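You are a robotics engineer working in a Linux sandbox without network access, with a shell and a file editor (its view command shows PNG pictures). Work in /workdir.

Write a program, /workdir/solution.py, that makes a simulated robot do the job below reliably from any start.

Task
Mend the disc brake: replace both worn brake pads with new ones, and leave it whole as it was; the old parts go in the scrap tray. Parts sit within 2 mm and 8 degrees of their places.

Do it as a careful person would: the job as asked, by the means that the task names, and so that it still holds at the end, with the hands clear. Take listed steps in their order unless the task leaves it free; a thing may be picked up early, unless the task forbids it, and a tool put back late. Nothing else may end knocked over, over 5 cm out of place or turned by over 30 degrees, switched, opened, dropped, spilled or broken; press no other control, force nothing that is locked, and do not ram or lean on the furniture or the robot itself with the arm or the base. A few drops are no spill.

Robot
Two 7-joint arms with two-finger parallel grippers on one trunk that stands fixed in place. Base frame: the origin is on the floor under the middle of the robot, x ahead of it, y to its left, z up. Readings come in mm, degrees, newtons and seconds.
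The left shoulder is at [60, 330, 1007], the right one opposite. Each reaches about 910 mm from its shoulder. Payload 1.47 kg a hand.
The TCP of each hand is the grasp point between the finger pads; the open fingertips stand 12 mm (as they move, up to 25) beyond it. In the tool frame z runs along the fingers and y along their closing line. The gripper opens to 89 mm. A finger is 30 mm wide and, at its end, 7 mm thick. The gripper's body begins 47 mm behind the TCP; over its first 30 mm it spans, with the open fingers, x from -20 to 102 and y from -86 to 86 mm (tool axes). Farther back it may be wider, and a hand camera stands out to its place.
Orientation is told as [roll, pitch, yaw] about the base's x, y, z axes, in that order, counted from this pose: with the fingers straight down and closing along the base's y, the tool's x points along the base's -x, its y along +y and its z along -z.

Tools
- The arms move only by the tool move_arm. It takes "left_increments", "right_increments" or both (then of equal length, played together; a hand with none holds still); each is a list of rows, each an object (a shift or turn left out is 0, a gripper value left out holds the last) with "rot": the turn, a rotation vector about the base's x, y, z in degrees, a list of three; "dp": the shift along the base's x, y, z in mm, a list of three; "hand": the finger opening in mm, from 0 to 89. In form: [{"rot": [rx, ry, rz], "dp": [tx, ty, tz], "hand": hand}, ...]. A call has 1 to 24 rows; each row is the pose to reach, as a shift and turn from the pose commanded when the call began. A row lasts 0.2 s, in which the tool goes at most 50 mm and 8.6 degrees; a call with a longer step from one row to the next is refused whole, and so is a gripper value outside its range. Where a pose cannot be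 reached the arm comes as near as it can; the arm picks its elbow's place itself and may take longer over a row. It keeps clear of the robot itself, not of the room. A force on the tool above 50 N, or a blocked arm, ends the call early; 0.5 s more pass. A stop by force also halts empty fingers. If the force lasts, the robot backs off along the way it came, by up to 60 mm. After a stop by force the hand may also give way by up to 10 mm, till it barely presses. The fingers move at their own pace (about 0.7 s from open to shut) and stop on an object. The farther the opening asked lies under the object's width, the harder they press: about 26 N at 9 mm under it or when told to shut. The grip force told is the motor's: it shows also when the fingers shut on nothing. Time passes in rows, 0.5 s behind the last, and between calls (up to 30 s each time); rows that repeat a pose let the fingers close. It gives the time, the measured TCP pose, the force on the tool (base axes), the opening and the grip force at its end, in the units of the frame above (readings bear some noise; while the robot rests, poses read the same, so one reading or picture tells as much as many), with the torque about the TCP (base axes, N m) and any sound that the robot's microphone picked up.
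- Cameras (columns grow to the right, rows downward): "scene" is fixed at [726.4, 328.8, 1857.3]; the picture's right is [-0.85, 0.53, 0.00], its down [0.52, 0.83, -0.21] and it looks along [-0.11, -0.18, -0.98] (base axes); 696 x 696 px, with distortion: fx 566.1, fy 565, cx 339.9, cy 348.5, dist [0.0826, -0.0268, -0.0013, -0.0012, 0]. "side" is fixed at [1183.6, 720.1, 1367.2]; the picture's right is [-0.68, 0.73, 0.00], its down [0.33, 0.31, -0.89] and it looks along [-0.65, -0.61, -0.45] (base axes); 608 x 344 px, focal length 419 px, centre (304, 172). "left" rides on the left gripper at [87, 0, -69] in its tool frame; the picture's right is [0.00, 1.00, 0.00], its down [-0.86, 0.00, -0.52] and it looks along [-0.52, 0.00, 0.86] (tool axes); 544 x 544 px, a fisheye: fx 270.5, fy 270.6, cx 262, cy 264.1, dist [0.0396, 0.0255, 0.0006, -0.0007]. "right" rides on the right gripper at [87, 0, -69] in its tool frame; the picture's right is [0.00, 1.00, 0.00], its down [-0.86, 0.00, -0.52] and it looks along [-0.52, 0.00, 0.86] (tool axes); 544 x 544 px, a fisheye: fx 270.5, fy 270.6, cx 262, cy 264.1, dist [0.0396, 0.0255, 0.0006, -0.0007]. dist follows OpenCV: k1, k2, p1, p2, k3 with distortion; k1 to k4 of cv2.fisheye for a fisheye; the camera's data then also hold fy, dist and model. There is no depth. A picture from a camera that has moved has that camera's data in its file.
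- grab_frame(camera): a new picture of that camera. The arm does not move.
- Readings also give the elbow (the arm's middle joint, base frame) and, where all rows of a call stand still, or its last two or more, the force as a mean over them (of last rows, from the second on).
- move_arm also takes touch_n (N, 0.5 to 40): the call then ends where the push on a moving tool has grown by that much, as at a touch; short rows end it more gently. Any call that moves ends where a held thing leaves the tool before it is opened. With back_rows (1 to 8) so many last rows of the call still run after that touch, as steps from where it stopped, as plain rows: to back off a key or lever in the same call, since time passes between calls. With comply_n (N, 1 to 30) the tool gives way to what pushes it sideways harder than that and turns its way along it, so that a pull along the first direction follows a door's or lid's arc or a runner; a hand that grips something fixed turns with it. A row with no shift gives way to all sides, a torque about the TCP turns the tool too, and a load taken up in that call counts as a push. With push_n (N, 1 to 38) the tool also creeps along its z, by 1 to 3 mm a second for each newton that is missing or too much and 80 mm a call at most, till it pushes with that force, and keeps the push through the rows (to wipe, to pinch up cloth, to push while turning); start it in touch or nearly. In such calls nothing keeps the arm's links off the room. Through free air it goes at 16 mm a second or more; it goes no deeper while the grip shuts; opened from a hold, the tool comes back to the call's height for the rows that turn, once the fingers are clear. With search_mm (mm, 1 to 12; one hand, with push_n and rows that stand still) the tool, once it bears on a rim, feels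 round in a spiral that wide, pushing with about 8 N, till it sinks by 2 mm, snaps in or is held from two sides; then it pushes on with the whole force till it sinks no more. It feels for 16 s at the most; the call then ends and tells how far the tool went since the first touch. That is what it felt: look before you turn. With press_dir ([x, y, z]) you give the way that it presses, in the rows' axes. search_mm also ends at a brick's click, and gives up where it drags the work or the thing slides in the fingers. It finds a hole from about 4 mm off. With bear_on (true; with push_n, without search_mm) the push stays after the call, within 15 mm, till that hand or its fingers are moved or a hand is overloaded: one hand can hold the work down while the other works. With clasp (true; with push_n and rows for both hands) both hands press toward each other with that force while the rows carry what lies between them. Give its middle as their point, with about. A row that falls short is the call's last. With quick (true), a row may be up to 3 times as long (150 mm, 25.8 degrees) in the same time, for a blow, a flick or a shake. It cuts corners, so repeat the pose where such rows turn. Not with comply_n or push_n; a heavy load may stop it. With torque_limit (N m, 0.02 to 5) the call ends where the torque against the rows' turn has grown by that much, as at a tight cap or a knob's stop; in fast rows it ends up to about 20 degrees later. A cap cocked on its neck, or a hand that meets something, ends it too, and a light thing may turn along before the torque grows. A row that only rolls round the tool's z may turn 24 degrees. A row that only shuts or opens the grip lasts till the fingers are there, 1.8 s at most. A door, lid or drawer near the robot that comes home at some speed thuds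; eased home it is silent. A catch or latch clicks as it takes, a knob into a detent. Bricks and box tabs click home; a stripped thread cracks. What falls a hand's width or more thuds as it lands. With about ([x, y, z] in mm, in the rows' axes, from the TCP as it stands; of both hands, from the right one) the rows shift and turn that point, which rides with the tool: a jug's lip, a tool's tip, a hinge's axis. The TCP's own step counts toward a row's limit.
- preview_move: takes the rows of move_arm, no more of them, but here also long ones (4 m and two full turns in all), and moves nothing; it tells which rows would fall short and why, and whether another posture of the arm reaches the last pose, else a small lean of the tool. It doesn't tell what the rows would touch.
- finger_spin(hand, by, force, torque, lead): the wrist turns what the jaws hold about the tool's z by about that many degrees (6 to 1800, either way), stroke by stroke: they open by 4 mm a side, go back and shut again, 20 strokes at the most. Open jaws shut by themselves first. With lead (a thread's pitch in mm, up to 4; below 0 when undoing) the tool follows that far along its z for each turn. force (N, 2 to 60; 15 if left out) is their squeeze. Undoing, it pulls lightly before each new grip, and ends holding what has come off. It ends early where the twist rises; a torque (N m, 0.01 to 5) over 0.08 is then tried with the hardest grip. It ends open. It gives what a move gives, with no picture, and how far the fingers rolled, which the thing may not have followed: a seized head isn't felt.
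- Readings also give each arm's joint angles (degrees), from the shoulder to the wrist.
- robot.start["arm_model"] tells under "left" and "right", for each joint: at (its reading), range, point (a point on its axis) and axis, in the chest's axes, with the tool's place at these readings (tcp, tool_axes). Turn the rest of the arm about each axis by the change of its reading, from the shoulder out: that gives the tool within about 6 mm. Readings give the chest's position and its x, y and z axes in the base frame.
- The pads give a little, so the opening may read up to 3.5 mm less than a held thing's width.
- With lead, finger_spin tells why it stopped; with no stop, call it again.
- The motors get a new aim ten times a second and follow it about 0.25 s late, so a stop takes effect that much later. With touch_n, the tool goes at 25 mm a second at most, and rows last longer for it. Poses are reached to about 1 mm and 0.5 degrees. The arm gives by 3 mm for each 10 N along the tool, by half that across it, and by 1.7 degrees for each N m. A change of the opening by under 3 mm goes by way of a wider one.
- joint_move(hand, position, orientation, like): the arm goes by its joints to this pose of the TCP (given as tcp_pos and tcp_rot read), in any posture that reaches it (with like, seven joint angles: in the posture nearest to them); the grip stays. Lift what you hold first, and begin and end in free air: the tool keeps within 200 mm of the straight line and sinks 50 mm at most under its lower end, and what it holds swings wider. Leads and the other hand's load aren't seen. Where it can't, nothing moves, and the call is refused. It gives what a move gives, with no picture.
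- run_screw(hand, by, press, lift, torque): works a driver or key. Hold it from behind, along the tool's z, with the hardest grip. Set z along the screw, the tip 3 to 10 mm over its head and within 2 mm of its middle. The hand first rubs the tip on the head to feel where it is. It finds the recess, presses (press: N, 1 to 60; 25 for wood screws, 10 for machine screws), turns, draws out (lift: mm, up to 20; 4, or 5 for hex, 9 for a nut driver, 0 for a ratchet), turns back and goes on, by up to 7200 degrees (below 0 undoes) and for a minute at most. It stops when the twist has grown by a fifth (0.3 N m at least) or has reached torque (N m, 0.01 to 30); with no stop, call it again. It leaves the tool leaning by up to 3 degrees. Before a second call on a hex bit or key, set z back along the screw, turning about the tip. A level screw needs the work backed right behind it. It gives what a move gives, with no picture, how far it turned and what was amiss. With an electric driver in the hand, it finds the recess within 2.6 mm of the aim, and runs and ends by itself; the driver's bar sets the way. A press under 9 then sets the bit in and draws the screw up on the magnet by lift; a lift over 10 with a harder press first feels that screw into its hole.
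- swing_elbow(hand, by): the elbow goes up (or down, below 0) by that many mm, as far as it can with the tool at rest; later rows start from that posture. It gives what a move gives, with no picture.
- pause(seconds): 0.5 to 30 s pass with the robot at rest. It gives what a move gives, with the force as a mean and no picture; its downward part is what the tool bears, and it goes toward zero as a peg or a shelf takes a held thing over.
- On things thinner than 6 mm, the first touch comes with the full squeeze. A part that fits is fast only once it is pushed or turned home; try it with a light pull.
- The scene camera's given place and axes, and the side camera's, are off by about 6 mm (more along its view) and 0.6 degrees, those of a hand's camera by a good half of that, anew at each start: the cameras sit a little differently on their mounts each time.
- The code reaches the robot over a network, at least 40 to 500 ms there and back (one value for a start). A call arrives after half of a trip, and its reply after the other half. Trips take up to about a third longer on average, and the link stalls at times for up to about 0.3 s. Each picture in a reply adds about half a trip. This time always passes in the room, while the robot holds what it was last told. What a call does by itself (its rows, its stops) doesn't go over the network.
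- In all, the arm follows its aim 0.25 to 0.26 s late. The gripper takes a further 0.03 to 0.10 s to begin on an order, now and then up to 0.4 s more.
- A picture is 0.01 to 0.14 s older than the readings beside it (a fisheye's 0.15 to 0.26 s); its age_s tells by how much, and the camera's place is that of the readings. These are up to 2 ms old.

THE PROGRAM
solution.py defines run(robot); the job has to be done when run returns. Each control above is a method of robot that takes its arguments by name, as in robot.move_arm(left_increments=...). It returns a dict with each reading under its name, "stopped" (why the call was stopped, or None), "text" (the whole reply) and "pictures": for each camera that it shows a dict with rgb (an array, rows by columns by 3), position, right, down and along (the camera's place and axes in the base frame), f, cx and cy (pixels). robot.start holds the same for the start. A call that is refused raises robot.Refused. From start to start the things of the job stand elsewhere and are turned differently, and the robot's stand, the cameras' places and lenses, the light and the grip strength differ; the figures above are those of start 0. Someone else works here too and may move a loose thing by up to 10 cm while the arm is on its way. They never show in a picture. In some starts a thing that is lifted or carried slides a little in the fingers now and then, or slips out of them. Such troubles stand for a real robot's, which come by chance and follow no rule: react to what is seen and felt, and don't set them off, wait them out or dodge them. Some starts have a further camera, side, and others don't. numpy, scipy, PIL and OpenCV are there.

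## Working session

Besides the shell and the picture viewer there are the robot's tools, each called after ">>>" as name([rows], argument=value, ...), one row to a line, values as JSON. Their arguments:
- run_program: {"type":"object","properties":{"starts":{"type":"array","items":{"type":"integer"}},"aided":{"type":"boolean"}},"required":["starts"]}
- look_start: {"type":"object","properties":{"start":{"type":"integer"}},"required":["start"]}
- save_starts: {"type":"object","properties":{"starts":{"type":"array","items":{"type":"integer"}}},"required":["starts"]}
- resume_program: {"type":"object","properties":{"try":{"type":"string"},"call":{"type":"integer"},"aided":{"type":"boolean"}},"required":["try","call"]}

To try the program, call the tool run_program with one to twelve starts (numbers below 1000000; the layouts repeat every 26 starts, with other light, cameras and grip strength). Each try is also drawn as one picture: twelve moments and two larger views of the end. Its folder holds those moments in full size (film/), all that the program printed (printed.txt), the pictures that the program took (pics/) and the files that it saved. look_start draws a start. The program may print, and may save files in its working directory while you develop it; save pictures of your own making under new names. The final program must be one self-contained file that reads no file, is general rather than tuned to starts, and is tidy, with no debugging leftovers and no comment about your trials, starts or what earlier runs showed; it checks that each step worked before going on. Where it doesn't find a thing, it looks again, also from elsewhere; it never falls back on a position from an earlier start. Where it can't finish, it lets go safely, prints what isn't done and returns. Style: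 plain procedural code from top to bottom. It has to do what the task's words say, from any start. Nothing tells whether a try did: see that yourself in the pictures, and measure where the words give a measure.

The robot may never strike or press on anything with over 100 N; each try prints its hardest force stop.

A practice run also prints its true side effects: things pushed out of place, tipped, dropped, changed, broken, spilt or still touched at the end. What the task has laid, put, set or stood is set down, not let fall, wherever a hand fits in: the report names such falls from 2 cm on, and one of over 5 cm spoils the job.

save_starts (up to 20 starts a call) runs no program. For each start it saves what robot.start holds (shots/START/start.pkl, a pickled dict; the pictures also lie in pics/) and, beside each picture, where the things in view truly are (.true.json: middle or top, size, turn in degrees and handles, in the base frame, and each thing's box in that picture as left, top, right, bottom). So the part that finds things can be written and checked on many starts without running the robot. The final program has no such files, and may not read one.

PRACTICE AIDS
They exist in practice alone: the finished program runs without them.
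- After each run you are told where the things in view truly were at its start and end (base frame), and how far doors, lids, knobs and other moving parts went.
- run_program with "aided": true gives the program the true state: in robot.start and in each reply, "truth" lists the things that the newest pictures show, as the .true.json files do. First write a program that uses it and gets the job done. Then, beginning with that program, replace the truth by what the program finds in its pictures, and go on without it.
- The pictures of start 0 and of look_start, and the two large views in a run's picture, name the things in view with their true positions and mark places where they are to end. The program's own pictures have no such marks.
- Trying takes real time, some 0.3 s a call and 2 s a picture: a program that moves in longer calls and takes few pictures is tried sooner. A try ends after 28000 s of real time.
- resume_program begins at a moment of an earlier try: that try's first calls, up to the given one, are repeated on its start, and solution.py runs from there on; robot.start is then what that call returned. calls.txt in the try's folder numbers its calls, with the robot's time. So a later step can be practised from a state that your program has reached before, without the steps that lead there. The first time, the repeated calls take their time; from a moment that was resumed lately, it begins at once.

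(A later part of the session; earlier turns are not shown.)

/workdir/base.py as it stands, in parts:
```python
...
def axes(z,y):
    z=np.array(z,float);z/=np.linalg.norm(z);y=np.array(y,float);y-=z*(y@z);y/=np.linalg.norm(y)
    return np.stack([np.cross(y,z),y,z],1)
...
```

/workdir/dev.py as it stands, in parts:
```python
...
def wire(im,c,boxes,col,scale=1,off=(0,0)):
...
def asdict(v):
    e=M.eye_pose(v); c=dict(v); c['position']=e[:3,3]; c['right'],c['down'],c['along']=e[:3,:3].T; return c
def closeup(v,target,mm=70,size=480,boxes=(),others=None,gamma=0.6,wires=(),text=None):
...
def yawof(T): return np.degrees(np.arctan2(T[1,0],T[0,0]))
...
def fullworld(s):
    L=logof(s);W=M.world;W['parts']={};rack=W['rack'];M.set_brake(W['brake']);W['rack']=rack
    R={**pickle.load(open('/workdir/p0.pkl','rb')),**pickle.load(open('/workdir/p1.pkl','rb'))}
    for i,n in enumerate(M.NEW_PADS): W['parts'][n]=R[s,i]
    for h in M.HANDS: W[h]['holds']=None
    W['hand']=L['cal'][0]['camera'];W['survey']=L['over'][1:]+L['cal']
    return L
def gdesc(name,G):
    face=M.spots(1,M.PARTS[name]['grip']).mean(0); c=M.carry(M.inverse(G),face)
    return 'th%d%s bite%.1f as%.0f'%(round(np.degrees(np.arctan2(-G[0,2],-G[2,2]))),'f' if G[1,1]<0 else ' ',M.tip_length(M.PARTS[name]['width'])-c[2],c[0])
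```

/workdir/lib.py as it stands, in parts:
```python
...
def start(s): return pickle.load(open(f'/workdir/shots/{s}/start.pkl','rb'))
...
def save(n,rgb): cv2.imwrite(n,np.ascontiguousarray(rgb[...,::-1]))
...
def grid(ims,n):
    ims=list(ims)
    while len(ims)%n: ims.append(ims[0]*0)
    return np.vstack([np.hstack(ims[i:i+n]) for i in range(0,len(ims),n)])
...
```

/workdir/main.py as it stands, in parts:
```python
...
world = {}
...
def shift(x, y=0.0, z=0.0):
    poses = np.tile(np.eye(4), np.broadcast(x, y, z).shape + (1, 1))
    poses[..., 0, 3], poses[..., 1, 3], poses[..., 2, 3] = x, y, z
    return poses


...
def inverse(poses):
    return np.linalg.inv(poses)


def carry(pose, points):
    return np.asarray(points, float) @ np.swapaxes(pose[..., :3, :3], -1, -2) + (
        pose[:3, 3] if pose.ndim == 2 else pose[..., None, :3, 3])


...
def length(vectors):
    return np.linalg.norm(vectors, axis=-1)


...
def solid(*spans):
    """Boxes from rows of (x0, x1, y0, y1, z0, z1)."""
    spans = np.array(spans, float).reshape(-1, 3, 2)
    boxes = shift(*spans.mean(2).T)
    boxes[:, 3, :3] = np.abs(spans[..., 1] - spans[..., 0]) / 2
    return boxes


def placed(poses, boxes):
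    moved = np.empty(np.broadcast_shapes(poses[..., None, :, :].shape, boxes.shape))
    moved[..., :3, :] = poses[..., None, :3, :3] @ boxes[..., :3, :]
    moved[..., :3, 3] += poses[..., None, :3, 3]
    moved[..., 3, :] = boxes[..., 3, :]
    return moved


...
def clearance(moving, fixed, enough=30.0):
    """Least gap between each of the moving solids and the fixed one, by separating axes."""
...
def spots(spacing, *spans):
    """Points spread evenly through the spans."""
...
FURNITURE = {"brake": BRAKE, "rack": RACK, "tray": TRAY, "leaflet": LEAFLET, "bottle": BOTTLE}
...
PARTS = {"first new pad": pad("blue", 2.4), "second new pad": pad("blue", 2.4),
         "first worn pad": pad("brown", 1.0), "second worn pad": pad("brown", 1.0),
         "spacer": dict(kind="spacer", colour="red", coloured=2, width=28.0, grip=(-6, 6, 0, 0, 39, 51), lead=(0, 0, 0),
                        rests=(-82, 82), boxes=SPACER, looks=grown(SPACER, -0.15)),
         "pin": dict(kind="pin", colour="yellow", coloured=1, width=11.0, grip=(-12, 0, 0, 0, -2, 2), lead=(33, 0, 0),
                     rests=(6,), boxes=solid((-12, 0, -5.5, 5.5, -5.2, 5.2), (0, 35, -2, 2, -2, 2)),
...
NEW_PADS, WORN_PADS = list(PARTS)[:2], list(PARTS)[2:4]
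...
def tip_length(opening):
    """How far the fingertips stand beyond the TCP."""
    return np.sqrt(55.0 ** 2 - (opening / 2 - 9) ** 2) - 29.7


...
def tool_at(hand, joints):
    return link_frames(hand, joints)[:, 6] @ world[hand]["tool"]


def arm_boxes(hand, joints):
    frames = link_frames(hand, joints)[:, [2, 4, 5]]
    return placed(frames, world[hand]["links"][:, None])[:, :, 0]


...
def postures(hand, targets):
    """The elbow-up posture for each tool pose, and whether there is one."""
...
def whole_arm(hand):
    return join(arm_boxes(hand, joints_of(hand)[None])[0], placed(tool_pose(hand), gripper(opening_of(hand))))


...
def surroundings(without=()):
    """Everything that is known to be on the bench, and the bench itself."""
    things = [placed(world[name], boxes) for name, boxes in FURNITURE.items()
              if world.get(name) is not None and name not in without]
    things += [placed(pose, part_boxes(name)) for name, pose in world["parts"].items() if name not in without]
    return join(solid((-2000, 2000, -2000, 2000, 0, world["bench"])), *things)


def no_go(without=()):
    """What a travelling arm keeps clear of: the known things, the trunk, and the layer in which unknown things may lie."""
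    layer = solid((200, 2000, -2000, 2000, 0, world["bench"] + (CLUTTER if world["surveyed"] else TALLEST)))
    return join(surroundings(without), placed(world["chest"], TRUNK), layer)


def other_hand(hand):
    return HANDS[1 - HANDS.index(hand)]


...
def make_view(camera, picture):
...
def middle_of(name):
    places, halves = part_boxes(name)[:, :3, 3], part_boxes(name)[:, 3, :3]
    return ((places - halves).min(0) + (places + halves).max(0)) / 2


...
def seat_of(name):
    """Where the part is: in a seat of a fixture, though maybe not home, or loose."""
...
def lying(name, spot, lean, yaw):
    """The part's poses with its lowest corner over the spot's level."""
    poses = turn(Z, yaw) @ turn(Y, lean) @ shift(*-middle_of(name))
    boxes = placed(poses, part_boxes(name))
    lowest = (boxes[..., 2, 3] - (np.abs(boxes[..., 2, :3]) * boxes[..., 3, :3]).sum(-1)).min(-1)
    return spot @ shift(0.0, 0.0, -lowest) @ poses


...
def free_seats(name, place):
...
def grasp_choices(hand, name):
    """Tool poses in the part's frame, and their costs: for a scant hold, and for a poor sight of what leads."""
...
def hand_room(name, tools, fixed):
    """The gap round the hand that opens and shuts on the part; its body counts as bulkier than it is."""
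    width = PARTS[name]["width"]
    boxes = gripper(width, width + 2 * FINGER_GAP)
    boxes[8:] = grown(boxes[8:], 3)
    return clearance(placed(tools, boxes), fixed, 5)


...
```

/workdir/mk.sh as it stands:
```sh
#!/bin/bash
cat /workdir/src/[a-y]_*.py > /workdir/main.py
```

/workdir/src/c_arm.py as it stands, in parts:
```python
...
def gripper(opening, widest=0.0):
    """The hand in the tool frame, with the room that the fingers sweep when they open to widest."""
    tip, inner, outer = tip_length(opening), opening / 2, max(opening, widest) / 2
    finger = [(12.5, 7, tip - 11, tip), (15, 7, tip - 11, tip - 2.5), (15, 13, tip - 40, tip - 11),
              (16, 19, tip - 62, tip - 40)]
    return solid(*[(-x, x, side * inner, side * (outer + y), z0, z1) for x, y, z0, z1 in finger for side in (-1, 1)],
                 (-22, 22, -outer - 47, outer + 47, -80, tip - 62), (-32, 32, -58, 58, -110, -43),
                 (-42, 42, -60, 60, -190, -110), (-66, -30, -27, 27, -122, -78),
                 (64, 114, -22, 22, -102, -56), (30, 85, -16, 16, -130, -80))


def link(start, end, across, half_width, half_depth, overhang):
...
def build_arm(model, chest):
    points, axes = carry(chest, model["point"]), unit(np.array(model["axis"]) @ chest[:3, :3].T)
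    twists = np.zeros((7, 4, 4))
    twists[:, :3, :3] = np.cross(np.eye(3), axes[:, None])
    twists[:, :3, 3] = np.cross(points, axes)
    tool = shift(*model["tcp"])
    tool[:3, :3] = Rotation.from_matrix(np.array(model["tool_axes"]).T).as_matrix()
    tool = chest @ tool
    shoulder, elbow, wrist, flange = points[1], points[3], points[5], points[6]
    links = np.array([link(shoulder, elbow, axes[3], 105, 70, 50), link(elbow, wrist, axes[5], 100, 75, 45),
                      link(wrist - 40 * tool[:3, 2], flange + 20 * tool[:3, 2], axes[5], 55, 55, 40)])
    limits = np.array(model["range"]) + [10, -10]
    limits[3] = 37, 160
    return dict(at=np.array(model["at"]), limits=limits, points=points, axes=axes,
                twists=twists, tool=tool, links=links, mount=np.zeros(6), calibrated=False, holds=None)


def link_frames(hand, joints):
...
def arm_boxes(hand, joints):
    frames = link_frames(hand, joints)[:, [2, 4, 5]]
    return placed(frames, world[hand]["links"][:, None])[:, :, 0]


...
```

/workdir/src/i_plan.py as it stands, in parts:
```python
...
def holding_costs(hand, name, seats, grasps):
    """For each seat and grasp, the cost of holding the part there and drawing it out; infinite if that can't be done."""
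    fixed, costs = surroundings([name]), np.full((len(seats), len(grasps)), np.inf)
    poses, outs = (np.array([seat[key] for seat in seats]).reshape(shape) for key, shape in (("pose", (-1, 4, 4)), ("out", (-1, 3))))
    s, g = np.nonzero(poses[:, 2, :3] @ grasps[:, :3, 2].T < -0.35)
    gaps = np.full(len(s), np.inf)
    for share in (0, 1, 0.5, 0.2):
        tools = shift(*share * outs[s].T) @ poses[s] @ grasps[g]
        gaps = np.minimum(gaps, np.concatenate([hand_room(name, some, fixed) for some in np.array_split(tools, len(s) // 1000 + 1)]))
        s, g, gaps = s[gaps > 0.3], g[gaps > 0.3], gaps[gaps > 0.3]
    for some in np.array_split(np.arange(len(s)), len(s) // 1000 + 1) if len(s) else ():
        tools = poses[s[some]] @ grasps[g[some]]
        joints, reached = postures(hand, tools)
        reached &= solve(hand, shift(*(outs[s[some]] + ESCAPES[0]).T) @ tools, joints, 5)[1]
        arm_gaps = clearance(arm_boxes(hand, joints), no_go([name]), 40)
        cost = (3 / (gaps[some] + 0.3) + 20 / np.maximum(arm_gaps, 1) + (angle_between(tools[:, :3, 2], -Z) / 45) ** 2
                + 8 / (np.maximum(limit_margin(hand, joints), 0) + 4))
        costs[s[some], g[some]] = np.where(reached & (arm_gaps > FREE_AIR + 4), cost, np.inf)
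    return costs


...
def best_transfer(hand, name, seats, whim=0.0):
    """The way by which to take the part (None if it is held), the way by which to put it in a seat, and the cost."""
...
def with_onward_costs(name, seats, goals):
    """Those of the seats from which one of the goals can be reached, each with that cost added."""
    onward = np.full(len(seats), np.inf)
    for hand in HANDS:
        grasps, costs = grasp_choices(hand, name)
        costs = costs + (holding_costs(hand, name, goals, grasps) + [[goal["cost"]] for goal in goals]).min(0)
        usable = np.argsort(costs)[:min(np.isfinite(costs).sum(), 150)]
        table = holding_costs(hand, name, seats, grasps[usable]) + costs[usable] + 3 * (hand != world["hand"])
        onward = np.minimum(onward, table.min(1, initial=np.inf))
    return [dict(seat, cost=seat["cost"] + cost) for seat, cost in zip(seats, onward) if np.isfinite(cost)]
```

```bash
cd /workdir && cat > t15.py <<'E'
from dev import *
import sys
s=int(sys.argv[1]);L=fullworld(s);W=M.world;h=W['hand']
name=M.NEW_PADS[1]
sp=M.free_seats(name,'bench');print(len(sp),np.unique(np.round([ (M.inverse(W['brake'])@q['pose']@M.shift(*M.middle_of(name)))[:2,3] for q in sp]),axis=0))
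G,c=M.grasp_choices(h,name)
th=np.round(np.degrees(np.arctan2(-G[:,0,2],-G[:,2,2])))
fixed=M.solid((-2000,2000,-2000,2000,0,820))
for lean in M.PARTS[name]['rests']:
    P=M.lying(name,M.shift(500.,0,820),np.array([lean]),np.array([0.]))[0]
    room=M.hand_room(name,P@G,fixed)
    for t in np.unique(th):
        for f in (1,-1):
            k=(th==t)&(np.sign(G[:,1,1])==f)
            if k.any() and room[k].max()>-10: print(lean,t,f,k.sum(),'room %.1f n=%d'%(room[k].max(),(room[k]>.3).sum()),[M.carry(M.inverse(g),M.spots(1,M.PARTS[name]['grip']).mean(0)).round(1)[[0,2]].tolist() for g in G[k&(room>.3)]][:4])
print(M.tip_length(34))
E
OMP_NUM_THREADS=1 python3 t15.py 6
```

```text
120 [[-150.   -5.]
 [ -90.   -5.]
 [  90. -155.]
 [  90.  -65.]
 [ 120.   -5.]]
-95 30.0 -1 42 room -5.9 n=0 []
-95 45.0 -1 42 room 2.7 n=4 [[-7.0, 22.3], [-10.0, 22.3], [-10.0, 20.7], [-10.0, 18.7]]
-95 60.0 1 42 room 3.0 n=3 [[7.0, 22.3], [10.0, 22.3], [10.0, 20.7]]
-95 60.0 -1 42 room 3.0 n=3 [[-7.0, 22.3], [-10.0, 22.3], [-10.0, 20.7]]
-95 75.0 1 42 room 3.3 n=5 [[3.5, 22.3], [7.0, 22.3], [10.0, 22.3], [7.0, 20.7]]
-95 75.0 -1 42 room 3.3 n=5 [[-3.5, 22.3], [-7.0, 22.3], [-10.0, 22.3], [-7.0, 20.7]]
-95 90.0 1 42 room 3.8 n=14 [[-10.0, 22.3], [-7.0, 22.3], [-3.5, 22.3], [0.0, 22.3]]
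-95 90.0 -1 42 room 3.8 n=14 [[10.0, 22.3], [7.0, 22.3], [3.5, 22.3], [0.0, 22.3]]
-95 105.0 1 42 room 3.6 n=10 [[-10.0, 22.3], [-7.0, 22.3], [-3.5, 22.3], [0.0, 22.3]]
-95 105.0 -1 42 room 3.6 n=10 [[10.0, 22.3], [7.0, 22.3], [3.5, 22.3], [0.0, 22.3]]
-95 120.0 1 42 room 3.2 n=5 [[-10.0, 22.3], [-7.0, 22.3], [-3.5, 22.3], [-10.0, 20.7]]
-95 120.0 -1 42 room 3.2 n=5 [[10.0, 22.3], [7.0, 22.3], [3.5, 22.3], [10.0, 20.7]]
-95 135.0 1 42 room 3.0 n=3 [[-10.0, 22.3], [-7.0, 22.3], [-10.0, 20.7]]
-95 135.0 -1 42 room -4.7 n=0 []
-95 150.0 1 42 room 2.4 n=3 [[-10.0, 22.3], [-10.0, 20.7], [-10.0, 18.7]]
73 -135.0 -1 42 room 0.6 n=1 [[-10.0, 22.3]]
73 -120.0 -1 42 room 3.4 n=4 [[-7.0, 22.3], [-10.0, 22.3], [-10.0, 20.7], [-10.0, 18.7]]
73 -105.0 1 42 room 3.6 n=5 [[7.0, 22.3], [10.0, 22.3], [7.0, 20.7], [10.0, 20.7]]
73 -105.0 -1 42 room 3.6 n=5 [[-7.0, 22.3], [-10.0, 22.3], [-7.0, 20.7], [-10.0, 20.7]]
73 -90.0 1 42 room 3.9 n=8 [[0.0, 22.3], [3.5, 22.3], [7.0, 22.3], [10.0, 22.3]]
73 -90.0 -1 42 room 3.9 n=8 [[0.0, 22.3], [-3.5, 22.3], [-7.0, 22.3], [-10.0, 22.3]]
73 -75.0 1 42 room 4.5 n=19 [[-10.0, 22.3], [-7.0, 22.3], [-3.5, 22.3], [0.0, 22.3]]
73 -75.0 -1 42 room 4.5 n=19 [[10.0, 22.3], [7.0, 22.3], [3.5, 22.3], [0.0, 22.3]]
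73 -60.0 1 42 room 4.1 n=9 [[-10.0, 22.3], [-7.0, 22.3], [-3.5, 22.3], [0.0, 22.3]]
73 -60.0 -1 42 room 4.1 n=9 [[10.0, 22.3], [7.0, 22.3], [3.5, 22.3], [-0.0, 22.3]]
73 -45.0 1 42 room 3.7 n=6 [[-10.0, 22.3], [-7.0, 22.3], [-3.5, 22.3], [-10.0, 20.7]]
73 -45.0 -1 42 room 3.7 n=6 [[10.0, 22.3], [7.0, 22.3], [3.5, 22.3], [10.0, 20.7]]
73 -30.0 1 42 room 3.5 n=4 [[-10.0, 22.3], [-7.0, 22.3], [-10.0, 20.7], [-10.0, 18.7]]
73 -15.0 1 42 room 2.8 n=3 [[-10.0, 22.3], [-10.0, 20.7], [-10.0, 18.7]]
24.715071441651165
```

```bash
cd /workdir && python3 - <<'E'
import re
p='src/i_plan.py';s=open(p).read()
s=s.replace('''        usable = np.argsort(costs)[:min(np.isfinite(costs).sum(), 150)]
        table = holding_costs(hand, name, seats, grasps[usable]) + costs[usable] + 3 * (hand != world["hand"])
''','''        usable = np.isfinite(costs)
        table = holding_costs(hand, name, seats, grasps[usable]) + costs[usable] + 3 * (hand != world["hand"])
''')
s=s.replace('''    for share in (0, 1, 0.5, 0.2):
        tools = shift(*share * outs[s].T) @ poses[s] @ grasps[g]
        gaps = np.minimum(gaps, np.concatenate([hand_room(name, some, fixed) for some in np.array_split(tools, len(s) // 1000 + 1)]))
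''','''    for share, things in ((0, fixed[:1]), (0, fixed), (1, fixed), (0.5, fixed), (0.2, fixed)):
        tools = shift(*share * outs[s].T) @ poses[s] @ grasps[g]
        gaps = np.minimum(gaps, np.concatenate([hand_room(name, some, things) for some in np.array_split(tools, len(s) // 1000 + 1)]))
''')
open(p,'w').write(s)
E
./mk.sh; cat > t16.py <<'E'
from dev import *
import sys,time
def desc(name,r):
    if r is None: return 'NONE'
    t,p,c=r;W=M.world
    g=[M.hand_room(name,w['poses'][0][None],M.surroundings([name]))[0] for w in(t,p)]
    loc=M.inverse(W['brake'])@p['seat']['pose']
    return f"{t['hand'][0]} {c:.1f} {gdesc(name,t['grasp'])} gap {g[0]:.1f}/{g[1]:.1f} ({loc[0,3]:.0f},{loc[1,3]:.0f}) J4 {t['joints'][3]:.0f}/{p['joints'][3]:.0f}"
for s in map(int,sys.argv[1:]):
    L=fullworld(s);W=M.world;h=W['hand'];t0=time.time()
    for i,name in enumerate(M.NEW_PADS):
        loc=M.inverse(W['brake'])@W['parts'][name]
        txt='%d.%d %s (%.0f,%.0f,%.0f) xz%.1f zz%.1f: '%(s,i,h[0],*loc[:3,3],loc[2,0],loc[2,2])
        for k in range(3):
            seats=M.free_seats(name,'rack'); r=M.best_transfer(h,name,seats) or M.best_transfer(M.other_hand(h),name,seats)
            if r: txt+=desc(name,r); break
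            sp=M.with_onward_costs(name,M.free_seats(name,'bench'),seats); r=M.best_transfer(h,name,sp) or M.best_transfer(M.other_hand(h),name,sp); txt+='via(%d) '%len(sp)+desc(name,r)+' | '
            if not r: break
            W['parts'][name]=r[1]['seat']['pose']
        W['parts'][name]=r[1]['seat']['pose'] if r else seats[0]['pose']
        print(txt,'t%.0f'%(time.time()-t0),flush=True)
E
(OMP_NUM_THREADS=1 python3 t16.py $(seq 0 12) > o0 2>&1 &  OMP_NUM_THREADS=1 python3 t16.py $(seq 13 25) > o1 2>&1; wait); cat o0 o1
```

```text
0.0 r (-9,-83,12) xz1.0 zz-0.1: via(13) NONE |  t2
0.1 r (25,21,18) xz0.9 zz-0.4: via(8) NONE |  t3
1.0 r (-40,70,11) xz1.0 zz-0.2: via(16) NONE |  t2
1.1 r (-118,-141,13) xz1.0 zz-0.1: via(15) NONE |  t3
2.0 r (-55,42,12) xz1.0 zz-0.1: via(17) NONE |  t2
2.1 r (-122,-180,6) xz-0.9 zz0.3: via(15) r 17.0 th-75  bite2.4 as10 gap 0.4/4.5 (-139,14) J4 126/43 | r 7.1 th-30  bite4.0 as-10 gap 2.3/5.0 (-39,-125) J4 77/78 t3
3.0 l (108,-136,3) xz1.0 zz-0.1: via(27) NONE |  t1
3.1 l (-113,-193,3) xz1.0 zz0.1: via(25) NONE |  t2
4.0 r (-98,34,4) xz1.0 zz-0.1: via(11) NONE |  t1
4.1 r (-139,-108,9) xz-1.0 zz0.1: via(9) r 14.6 th-75f bite2.4 as0 gap 1.0/4.1 (-145,45) J4 81/79 | r 6.8 th-30  bite4.0 as-10 gap 2.3/5.0 (-39,-125) J4 101/97 t2
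5.0 r (-105,-57,5) xz1.0 zz-0.1: via(6) NONE |  t2
5.1 r (39,-96,12) xz1.0 zz-0.1: via(7) NONE |  t3
6.0 r (-164,-164,16) xz0.9 zz-0.4: via(17) NONE |  t2
6.1 r (41,-140,4) xz1.0 zz-0.1: via(21) NONE |  t3
7.0 r (36,-155,8) xz0.9 zz-0.0: via(10) NONE |  t2
7.1 r (-124,23,5) xz1.0 zz-0.1: via(16) NONE |  t3
8.0 r (55,-41,8) xz1.0 zz-0.0: via(34) NONE |  t2
8.1 r (-73,54,4) xz1.0 zz-0.1: via(30) NONE |  t3
9.0 r (-147,-160,15) xz0.9 zz-0.3: via(8) NONE |  t2
9.1 r (-85,-6,4) xz1.0 zz-0.1: via(18) NONE |  t3
10.0 r (-42,-79,12) xz1.0 zz-0.1: via(5) NONE |  t2
10.1 r (-111,-3,4) xz1.0 zz-0.1: via(14) NONE |  t3
11.0 r (-45,-157,17) xz0.9 zz-0.4: via(1) NONE |  t1
11.1 r (33,-100,8) xz0.9 zz-0.1: via(6) NONE |  t2
12.0 r (111,-117,4) xz1.0 zz-0.1: via(16) r 19.4 th90  bite2.4 as0 gap 1.9/2.9 (-101,74) J4 74/83 | l 9.4 th45f bite4.0 as-10 gap 1.6/5.0 (-84,-125) J4 156/104 t2
12.1 r (-9,100,4) xz1.0 zz-0.1: via(15) NONE |  t3
13.0 r (-126,11,4) xz1.0 zz-0.1: via(21) NONE |  t2
13.1 r (33,-99,9) xz0.9 zz-0.1: via(17) NONE |  t3
14.0 r (-34,62,13) xz0.9 zz-0.3: via(18) r 17.0 th90f bite2.4 as-10 gap 3.4/3.8 (-101,6) J4 53/122 | r 10.0 th45f bite4.0 as-10 gap 1.6/5.0 (-40,-125) J4 159/140 t2
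14.1 r (-80,-98,8) xz-0.9 zz0.3: via(18) NONE |  t3
15.0 r (-2,144,4) xz1.0 zz-0.1: via(16) NONE |  t2
15.1 r (68,-101,4) xz1.0 zz-0.1: via(22) NONE |  t3
16.0 r (-48,-42,12) xz1.0 zz-0.1: via(17) r 23.5 th75f bite2.4 as-4 gap 0.7/1.1 (-131,-16) J4 152/144 | l 9.6 th45f bite4.0 as-10 gap 1.6/5.0 (-40,-125) J4 159/115 t2
16.1 r (19,122,4) xz1.0 zz-0.1: via(17) NONE |  t3
17.0 r (-108,26,3) xz1.0 zz-0.1: via(16) NONE |  t2
17.1 r (31,-68,11) xz1.0 zz-0.1: via(16) NONE |  t3
18.0 l (1,-64,8) xz-0.1 zz1.0: via(16) NONE |  t2
18.1 l (-164,-200,5) xz1.0 zz0.0: via(16) NONE |  t3
19.0 r (-167,21,4) xz1.0 zz-0.1: via(13) NONE |  t2
19.1 r (-48,-39,4) xz1.0 zz-0.1: via(13) NONE |  t3
20.0 r (-51,-52,12) xz1.0 zz-0.1: via(24) NONE |  t2
20.1 r (85,1,4) xz1.0 zz-0.1: via(16) NONE |  t3
21.0 r (95,-8,4) xz1.0 zz-0.1: via(7) NONE |  t2
21.1 r (86,-44,4) xz1.0 zz-0.1: via(6) NONE |  t3
22.0 r (70,101,3) xz1.0 zz-0.1: via(4) NONE |  t1
22.1 r (-119,-190,5) xz1.0 zz0.1: via(4) NONE |  t2
23.0 l (-112,-56,8) xz1.0 zz-0.0: via(25) NONE |  t1
23.1 l (-52,-82,14) xz1.0 zz-0.3: via(25) NONE |  t2
24.0 r (113,-58,5) xz1.0 zz-0.1: via(3) NONE |  t2
24.1 r (-55,123,5) xz1.0 zz-0.1: via(3) NONE |  t3
25.0 r (-17,-144,8) xz-0.6 zz0.8: r 6.5 th-30f bite4.0 as-0 gap 3.5/5.0 (-39,-125) J4 66/121 t0
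25.1 r (-69,-152,10) xz-1.0 zz0.1: via(15) NONE |  t1
```

```bash
cd /workdir && cat > t17.py <<'E'
from dev import *
import sys
s=int(sys.argv[1]);L=fullworld(s);W=M.world;h=W['hand'];name=M.NEW_PADS[int(sys.argv[2])]
G,c=M.grasp_choices(h,name)
hc=M.holding_costs(h,name,[M.seat_of(name)],G)[0]
room=M.hand_room(name,W['parts'][name]@G,M.surroundings([name]))
print('room',[M.np.sum(room>.3)],'finite',np.isfinite(hc).sum())
from collections import Counter
print(Counter(gdesc(name,g).split('bite')[0] for g in G[room>.3]))
print(Counter(gdesc(name,g).split('bite')[0] for g in G[np.isfinite(hc)]))
seats=M.free_seats(name,'rack');print(len(seats))
allb=M.free_seats(name,'bench');print(len(allb))
sp=M.with_onward_costs(name,allb,seats)
loc=lambda P:(M.inverse(W['brake'])@P)
for q in sp: print(loc(q['pose'])[:3,3],'lean xz %.1f'%q['pose'][2,0],'head dir %.0f'%np.degrees(np.arctan2(q['pose'][1,2],q['pose'][0,2])),'%.1f'%q['cost'],np.isfinite(M.holding_costs(h,name,[q],G[np.isfinite(hc)])).sum())
print(W['brake'][:3,3],yawof(W['brake']))
E
OMP_NUM_THREADS=1 python3 t17.py 15 0
```

```text
room [np.int64(0)] finite 0
Counter()
Counter()
4
144
[160.88   6.1    1.64] lean xz -1.0 head dir 120 7.5 0
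[168.92  95.31   1.64] lean xz -1.0 head dir -150 10.5 0
[161.12 103.19   1.64] lean xz -1.0 head dir -120 7.9 0
[150.43 106.11   1.64] lean xz -1.0 head dir -90 10.3 0
[-160.56  -23.51    1.64] lean xz -1.0 head dir 60 10.0 0
[-149.87  -26.43    1.64] lean xz -1.0 head dir 90 7.6 0
[-139.15  -23.62    1.64] lean xz -1.0 head dir 120 7.3 0
[-131.27  -15.82    1.64] lean xz -1.0 head dir 150 7.5 0
[-128.35   -5.13    1.64] lean xz -1.0 head dir 180 7.5 0
[-131.16    5.59    1.64] lean xz -1.0 head dir -150 7.9 0
[-138.96   13.47    1.64] lean xz -1.0 head dir -120 9.8 0
[-149.65   16.39    1.64] lean xz -1.0 head dir -90 7.8 0
[-160.37   13.58    1.64] lean xz -1.0 head dir -60 7.1 0
[ 79.71 103.35   1.64] lean xz -1.0 head dir -60 10.3 0
[ 71.61 -45.86   1.64] lean xz -1.0 head dir 30 10.1 0
[ 79.41 -53.73   1.64] lean xz -1.0 head dir 60 8.2 0
[449.53  10.52 819.83] 0.2864689319191683
```

```bash
cd /workdir && cat > t18.py <<'E'
from dev import *
import sys
s=int(sys.argv[1]);L=fullworld(s);W=M.world;h=W['hand'];name=M.NEW_PADS[0]
print(W[h]['limits'].T)
for n in M.FURNITURE: print(n,(M.inverse(W['brake'])@W[n])[:3,3],yawof(W[n]))
G,c=M.grasp_choices(h,name)
g=[x for x in G if gdesc(name,x)=='th45f bite4.0 as-10'][0]
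for yaw in range(0,360,30):
    P=M.lying(name,W['brake']@M.shift(-120.,0,0),np.array([-95]),np.array([yaw*1.]))[0]
    T=P@g
    j,ok=M.postures(h,T[None])
    err=M.length(M.tool_at(h,j)[0,:3,3]-T[:3,3])
    ab=M.arm_boxes(h,j)
    print('z',T[:3,2],j[0].round(0),ok[0],'err%.1f'%err,'gaps',[round(M.clearance(ab[:,k:k+1],M.no_go([name]),40)[0]) for k in range(3)],'hand %.1f'%M.hand_room(name,T[None],M.surroundings([name]))[0])
E
OMP_NUM_THREADS=1 python3 t18.py 15
```

```text
[[-165. -106. -165.   37. -165.  -85. -165.]
 [ 165.  108.  165.  160.  165.  168.  165.]]
brake [0. 0. 0.] 0.2864689319191683
rack [   0.13 -125.16    0.  ] 0.2332509669200238
tray [-101.06  134.57    0.17] 89.6
leaflet [-108.64  384.36    0.17] -76.00000000000001
bottle [ 219.71 -151.62    0.17] 0.0
z [ 0.77  0.   -0.64] [ 72.   1.   0. 148. -79.  48. 137.] True err0.0 gaps [40, 25, 17] hand 1.6
z [ 0.66  0.39 -0.64] [  56.   -8.    0.  156. -125.   25.  146.] True err0.0 gaps [40, 40, 9] hand 1.6
z [ 0.38  0.67 -0.64] [ 47.   9.  -9. 170. -23. -50.   2.] False err0.0 gaps [40, 37, 14] hand 1.6
z [-0.    0.77 -0.64] [  36.   -4.   -0.  153.   95.   38. -138.] True err0.0 gaps [40, 40, 5] hand 0.4
z [-0.39  0.66 -0.64] [  27.    9.    0.  137.   62.   60. -139.] True err0.0 gaps [40, 40, 5] hand -0.5
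z [-0.67  0.38 -0.64] [  28.   24.    0.  114.   42.   78. -144.] True err0.0 gaps [40, 40, -21] hand -35.1
z [-0.77 -0.   -0.64] [  35.   37.    0.   91.   26.   96. -153.] True err0.0 gaps [40, 9, -57] hand -34.1
z [-0.66 -0.39 -0.64] [  44.   48.    0.   72.   11.  109. -167.] False err0.0 gaps [40, 40, -26] hand -35.1
z [-0.38 -0.67 -0.64] [ 55.  50.  -0.  68.  -5. 112. 175.] False err0.0 gaps [40, 40, 15] hand -7.4
z [ 0.   -0.77 -0.64] [ 65.  42.  -0.  82. -20. 102. 159.] True err0.0 gaps [40, 40, 8] hand -7.4
z [ 0.39 -0.66 -0.64] [ 73.  30.  -0. 104. -35.  86. 148.] True err0.0 gaps [18, 25, 5] hand -3.9
z [ 0.67 -0.38 -0.64] [ 77.  15.  -0. 127. -53.  68. 141.] True err0.0 gaps [40, 6, 15] hand 1.6
```

```bash
cd /workdir && cat > t19.py <<'E'
from dev import *
import sys
ims=[]
for a in sys.argv[1:]:
    s,i=map(int,a.split('.'));L=fullworld(s);W=M.world;h=W['hand'];name=M.NEW_PADS[i]
    print(a,[ (n,(M.inverse(W['brake'])@W[n])[:2,3].round(0).tolist(),round(yawof(M.inverse(W['brake'])@W[n]))) for n in('tray','leaflet')],[ ((M.inverse(W['brake'])@np.append(t['centre'],1))[:2].round(0).tolist(),t['yaw']) for t in L['truth'] if t['name'] in('leaflet','scrap tray')][:2])
    for v in L['over'][1:3]:
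        ims.append(closeup(v,W['parts'][name][:3,3]+[0,0,40],420,480,wires=[M.placed(W[n],M.FURNITURE[n]) for n in('leaflet','tray')],gamma=0.8,text=a))
save('v/a.png',grid(ims,2))
E
OMP_NUM_THREADS=1 python3 t19.py 15.0
```

```text
15.0 [('tray', [-101.0, 135.0], 89), ('leaflet', [-109.0, 384.0], -76)] [([-114.0, 135.0], -90.0), ([-25.0, 406.0], -76.0)]
```

View /workdir/v/a.png

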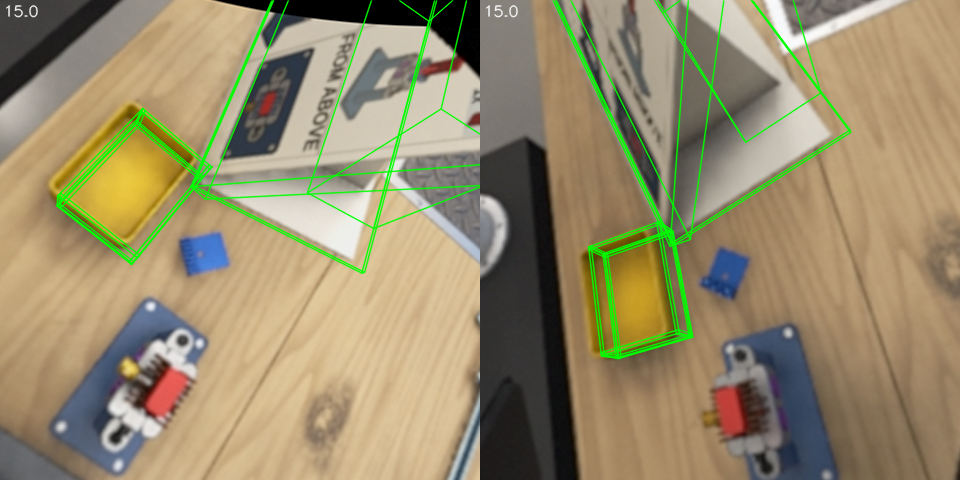

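```bash
cd /workdir && python3 - <<'E'
p='src/c_arm.py';s=open(p).read()
s=s.replace('''                 (-42, 42, -60, 60, -190, -110), (-66''','''                 (-42, 42, -60, 60, -190, -110), (-48, 48, -48, 48, -300, -190), (-66''')
s=s.replace('''    shoulder, elbow, wrist, flange = points[1], points[3], points[5], points[6]
    links = np.array([link(shoulder, elbow, axes[3], 105, 70, 50), link(elbow, wrist, axes[5], 100, 75, 45),
                      link(wrist - 40 * tool[:3, 2], flange + 20 * tool[:3, 2], axes[5], 55, 55, 40)])
''','''    shoulder, elbow, wrist = points[[1, 3, 5]]
    links = np.array([link(shoulder, elbow, axes[3], 105, 70, 50), link(elbow, wrist, axes[5], 100, 75, 45)])
''')
s=s.replace("link_frames(hand, joints)[:, [2, 4, 5]]","link_frames(hand, joints)[:, [2, 4]]")
open(p,'w').write(s)
p='dev.py';s=open(p).read()
s=s.replace("    for h in M.HANDS: W[h]['holds']=None\n","    for h in M.HANDS: W[h]['holds']=None;W[h]['links']=W[h]['links'][:2]\n")
open(p,'w').write(s)
E
./mk.sh; cat > t20.py <<'E'
from dev import *
L=fullworld(15);W=M.world
for h in M.HANDS: print(M.carry(M.inverse(W[h]['tool']),W[h]['points']))
ims=[]
for s in (15,6,3):
  L=fullworld(s);W=M.world
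  st=start(s);W['readings']=st
  for cam in ('scene','side'):
    if cam in st['pictures']:
        v=M.make_view(cam,st['pictures'][cam]);im=v['rgb'].copy()
        for h in M.HANDS: wire(im,asdict(v),M.whole_arm(h),(0,255,0))
        ims.append(cv2.resize(im,(696,int(696*im.shape[0]/im.shape[1]))))
save('v/a.png',np.vstack(ims[:2]))
E
OMP_NUM_THREADS=1 python3 t20.py
(OMP_NUM_THREADS=1 python3 t16.py $(seq 0 12) > o0 2>&1 &  OMP_NUM_THREADS=1 python3 t16.py $(seq 13 25) > o1 2>&1; wait); cat o0 o1
```

```text
[[ 290.41  155.24   98.56]
 [ 290.41  155.24   98.56]
 [ 366.99  287.13 -151.63]
 [ 328.79  261.43 -176.83]
 [  57.66   49.49 -246.79]
 [  57.66   49.49 -246.79]
 [  -0.07    0.   -149.8 ]]
[[ 304.8  -187.52  139.39]
 [ 304.8  -187.52  139.39]
 [ 360.26 -289.35 -129.71]
 [ 321.56 -259.55 -148.91]
 [  57.87  -49.33 -246.8 ]
 [  57.87  -49.33 -246.8 ]
 [   0.09    0.09 -149.8 ]]
0.0 r (-9,-83,12) xz1.0 zz-0.1: via(29) NONE |  t2
0.1 r (25,21,18) xz0.9 zz-0.4: via(12) NONE |  t4
1.0 r (-40,70,11) xz1.0 zz-0.2: via(38) NONE |  t2
1.1 r (-118,-141,13) xz1.0 zz-0.1: via(23) NONE |  t3
2.0 r (-55,42,12) xz1.0 zz-0.1: via(34) NONE |  t2
2.1 r (-122,-180,6) xz-0.9 zz0.3: via(17) r 16.3 th-75  bite2.4 as10 gap 0.4/4.5 (-150,16) J4 126/49 | r 6.5 th-30  bite4.0 as-10 gap 2.3/5.0 (-39,-125) J4 100/78 t3
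3.0 l (108,-136,3) xz1.0 zz-0.1: via(61) l 13.3 th90  bite2.4 as4 gap 2.6/3.2 (-68,-5) J4 94/85 | l 7.9 th45f bite4.0 as-10 gap 1.6/5.0 (-40,-125) J4 92/121 t2
3.1 l (-113,-193,3) xz1.0 zz0.1: via(58) l 13.2 th90  bite2.4 as4 gap 3.5/3.2 (-68,-5) J4 134/85 | l 7.9 th45f bite4.0 as-10 gap 1.6/5.0 (-84,-125) J4 92/121 t3
4.0 r (-98,34,4) xz1.0 zz-0.1: via(27) r 14.1 th105f bite2.4 as7 gap 2.8/3.1 (-115,15) J4 88/87 | r 8.1 th45f bite4.0 as-10 gap 1.6/5.0 (-84,-125) J4 112/63 t2
4.1 r (-139,-108,9) xz-1.0 zz0.1: via(18) r 14.5 th-75f bite2.4 as-4 gap 1.1/4.2 (-75,40) J4 79/91 | r 7.1 th-45  bite4.0 as-10 gap 2.3/5.0 (-39,-125) J4 91/83 t3
5.0 r (-105,-57,5) xz1.0 zz-0.1: via(14) NONE |  t2
5.1 r (39,-96,12) xz1.0 zz-0.1: via(12) NONE |  t3
6.0 r (-164,-164,16) xz0.9 zz-0.4: via(35) r 14.2 th90f bite2.4 as-7 gap 2.1/3.5 (131,13) J4 137/80 | r 8.1 th45f bite4.0 as-10 gap 1.6/5.0 (-40,-125) J4 107/145 t2
6.1 r (41,-140,4) xz1.0 zz-0.1: via(43) r 14.4 th105f bite2.4 as7 gap 2.5/3.1 (-131,-15) J4 100/120 | r 8.4 th45f bite4.0 as-10 gap 1.6/5.0 (-84,-125) J4 124/153 t4
7.0 r (36,-155,8) xz0.9 zz-0.0: via(30) NONE |  t2
7.1 r (-124,23,5) xz1.0 zz-0.1: via(25) NONE |  t3
8.0 r (55,-41,8) xz1.0 zz-0.0: via(46) NONE |  t2
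8.1 r (-73,54,4) xz1.0 zz-0.1: via(32) NONE |  t3
9.0 r (-147,-160,15) xz0.9 zz-0.3: via(22) r 15.1 th75f bite2.4 as-10 gap 2.5/3.3 (101,-137) J4 137/75 | r 7.9 th45f bite4.0 as-10 gap 1.6/5.0 (-40,-125) J4 96/128 t2
9.1 r (-85,-6,4) xz1.0 zz-0.1: r 8.2 th45f bite4.0 as-10 gap 1.4/5.0 (-84,-125) J4 126/136 t2
10.0 r (-42,-79,12) xz1.0 zz-0.1: via(8) NONE |  t2
10.1 r (-111,-3,4) xz1.0 zz-0.1: via(15) NONE |  t3
11.0 r (-45,-157,17) xz0.9 zz-0.4: via(6) l 19.1 th75f bite4.0 as-10 gap 2.6/1.8 (101,-46) J4 112/73 | r 12.3 th45f bite2.4 as-10 gap 0.3/5.0 (-40,-125) J4 130/58 t2
11.1 r (33,-100,8) xz0.9 zz-0.1: via(15) NONE |  t3
12.0 r (111,-117,4) xz1.0 zz-0.1: via(27) r 13.8 th90  bite2.4 as7 gap 2.6/3.5 (-101,74) J4 57/82 | r 7.9 th45f bite4.0 as-10 gap 1.6/5.0 (-40,-125) J4 90/128 t2
12.1 r (-9,100,4) xz1.0 zz-0.1: r 9.0 th45f bite2.4 as-10 gap 1.4/5.0 (-84,-125) J4 83/136 t2
13.0 r (-126,11,4) xz1.0 zz-0.1: via(43) r 14.4 th90  bite2.4 as7 gap 3.2/3.5 (-69,25) J4 123/129 | r 9.0 th45f bite4.0 as-10 gap 1.6/5.0 (-40,-125) J4 146/159 t2
13.1 r (33,-99,9) xz0.9 zz-0.1: via(29) NONE |  t3
14.0 r (-34,62,13) xz0.9 zz-0.3: via(34) r 14.2 th105  bite2.4 as-4 gap 3.1/2.5 (-99,-5) J4 46/108 | r 8.2 th45f bite4.0 as-10 gap 1.6/5.0 (-40,-125) J4 142/140 t2
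14.1 r (-80,-98,8) xz-0.9 zz0.3: via(32) NONE |  t4
15.0 r (-2,144,4) xz1.0 zz-0.1: via(29) NONE |  t2
15.1 r (68,-101,4) xz1.0 zz-0.1: via(29) NONE |  t3
16.0 r (-48,-42,12) xz1.0 zz-0.1: l 11.3 th60  bite2.4 as10 gap 2.7/5.0 (-40,-125) J4 56/116 t0
16.1 r (19,122,4) xz1.0 zz-0.1: via(17) NONE |  t1
17.0 r (-108,26,3) xz1.0 zz-0.1: via(41) r 17.3 th120  bite2.4 as-10 gap 1.4/3.2 (-101,-16) J4 121/124 | r 9.6 th45f bite2.4 as-10 gap 1.9/5.0 (-40,-125) J4 135/159 t2
17.1 r (31,-68,11) xz1.0 zz-0.1: via(31) NONE |  t4
18.0 l (1,-64,8) xz-0.1 zz1.0: via(37) NONE |  t2
18.1 l (-164,-200,5) xz1.0 zz0.0: via(22) NONE |  t3
19.0 r (-167,21,4) xz1.0 zz-0.1: via(31) l 14.4 th105  bite2.4 as-7 gap 2.7/3.1 (-150,47) J4 62/45 | r 7.9 th45f bite4.0 as-10 gap 1.6/5.0 (-40,-125) J4 96/59 t2
19.1 r (-48,-39,4) xz1.0 zz-0.1: l 8.0 th45f bite4.0 as-10 gap 1.4/5.0 (-84,-125) J4 91/116 t2
20.0 r (-51,-52,12) xz1.0 zz-0.1: via(43) NONE |  t2
20.1 r (85,1,4) xz1.0 zz-0.1: via(23) NONE |  t3
21.0 r (95,-8,4) xz1.0 zz-0.1: via(12) NONE |  t2
21.1 r (86,-44,4) xz1.0 zz-0.1: via(9) NONE |  t3
22.0 r (70,101,3) xz1.0 zz-0.1: via(6) NONE |  t1
22.1 r (-119,-190,5) xz1.0 zz0.1: via(5) NONE |  t2
23.0 l (-112,-56,8) xz1.0 zz-0.0: l 11.4 th60  bite4.0 as10 gap 0.6/5.0 (-40,-125) J4 137/121 t0
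23.1 l (-52,-82,14) xz1.0 zz-0.3: via(58) l 14.9 th90f bite2.4 as-4 gap 0.9/3.2 (-160,44) J4 70/87 | l 7.9 th45f bite4.0 as-10 gap 1.6/5.0 (-84,-125) J4 113/121 t1
24.0 r (113,-58,5) xz1.0 zz-0.1: via(7) r 16.6 th90f bite2.4 as0 gap 2.7/2.0 (105,-80) J4 110/100 | r 10.0 th60  bite4.0 as10 gap 1.7/5.0 (-40,-125) J4 132/119 t2
24.1 r (-55,123,5) xz1.0 zz-0.1: via(7) NONE |  t3
25.0 r (-17,-144,8) xz-0.6 zz0.8: r 6.5 th-30f bite4.0 as-0 gap 3.5/5.0 (-39,-125) J4 66/121 t0
25.1 r (-69,-152,10) xz-1.0 zz0.1: via(33) NONE |  t2
```

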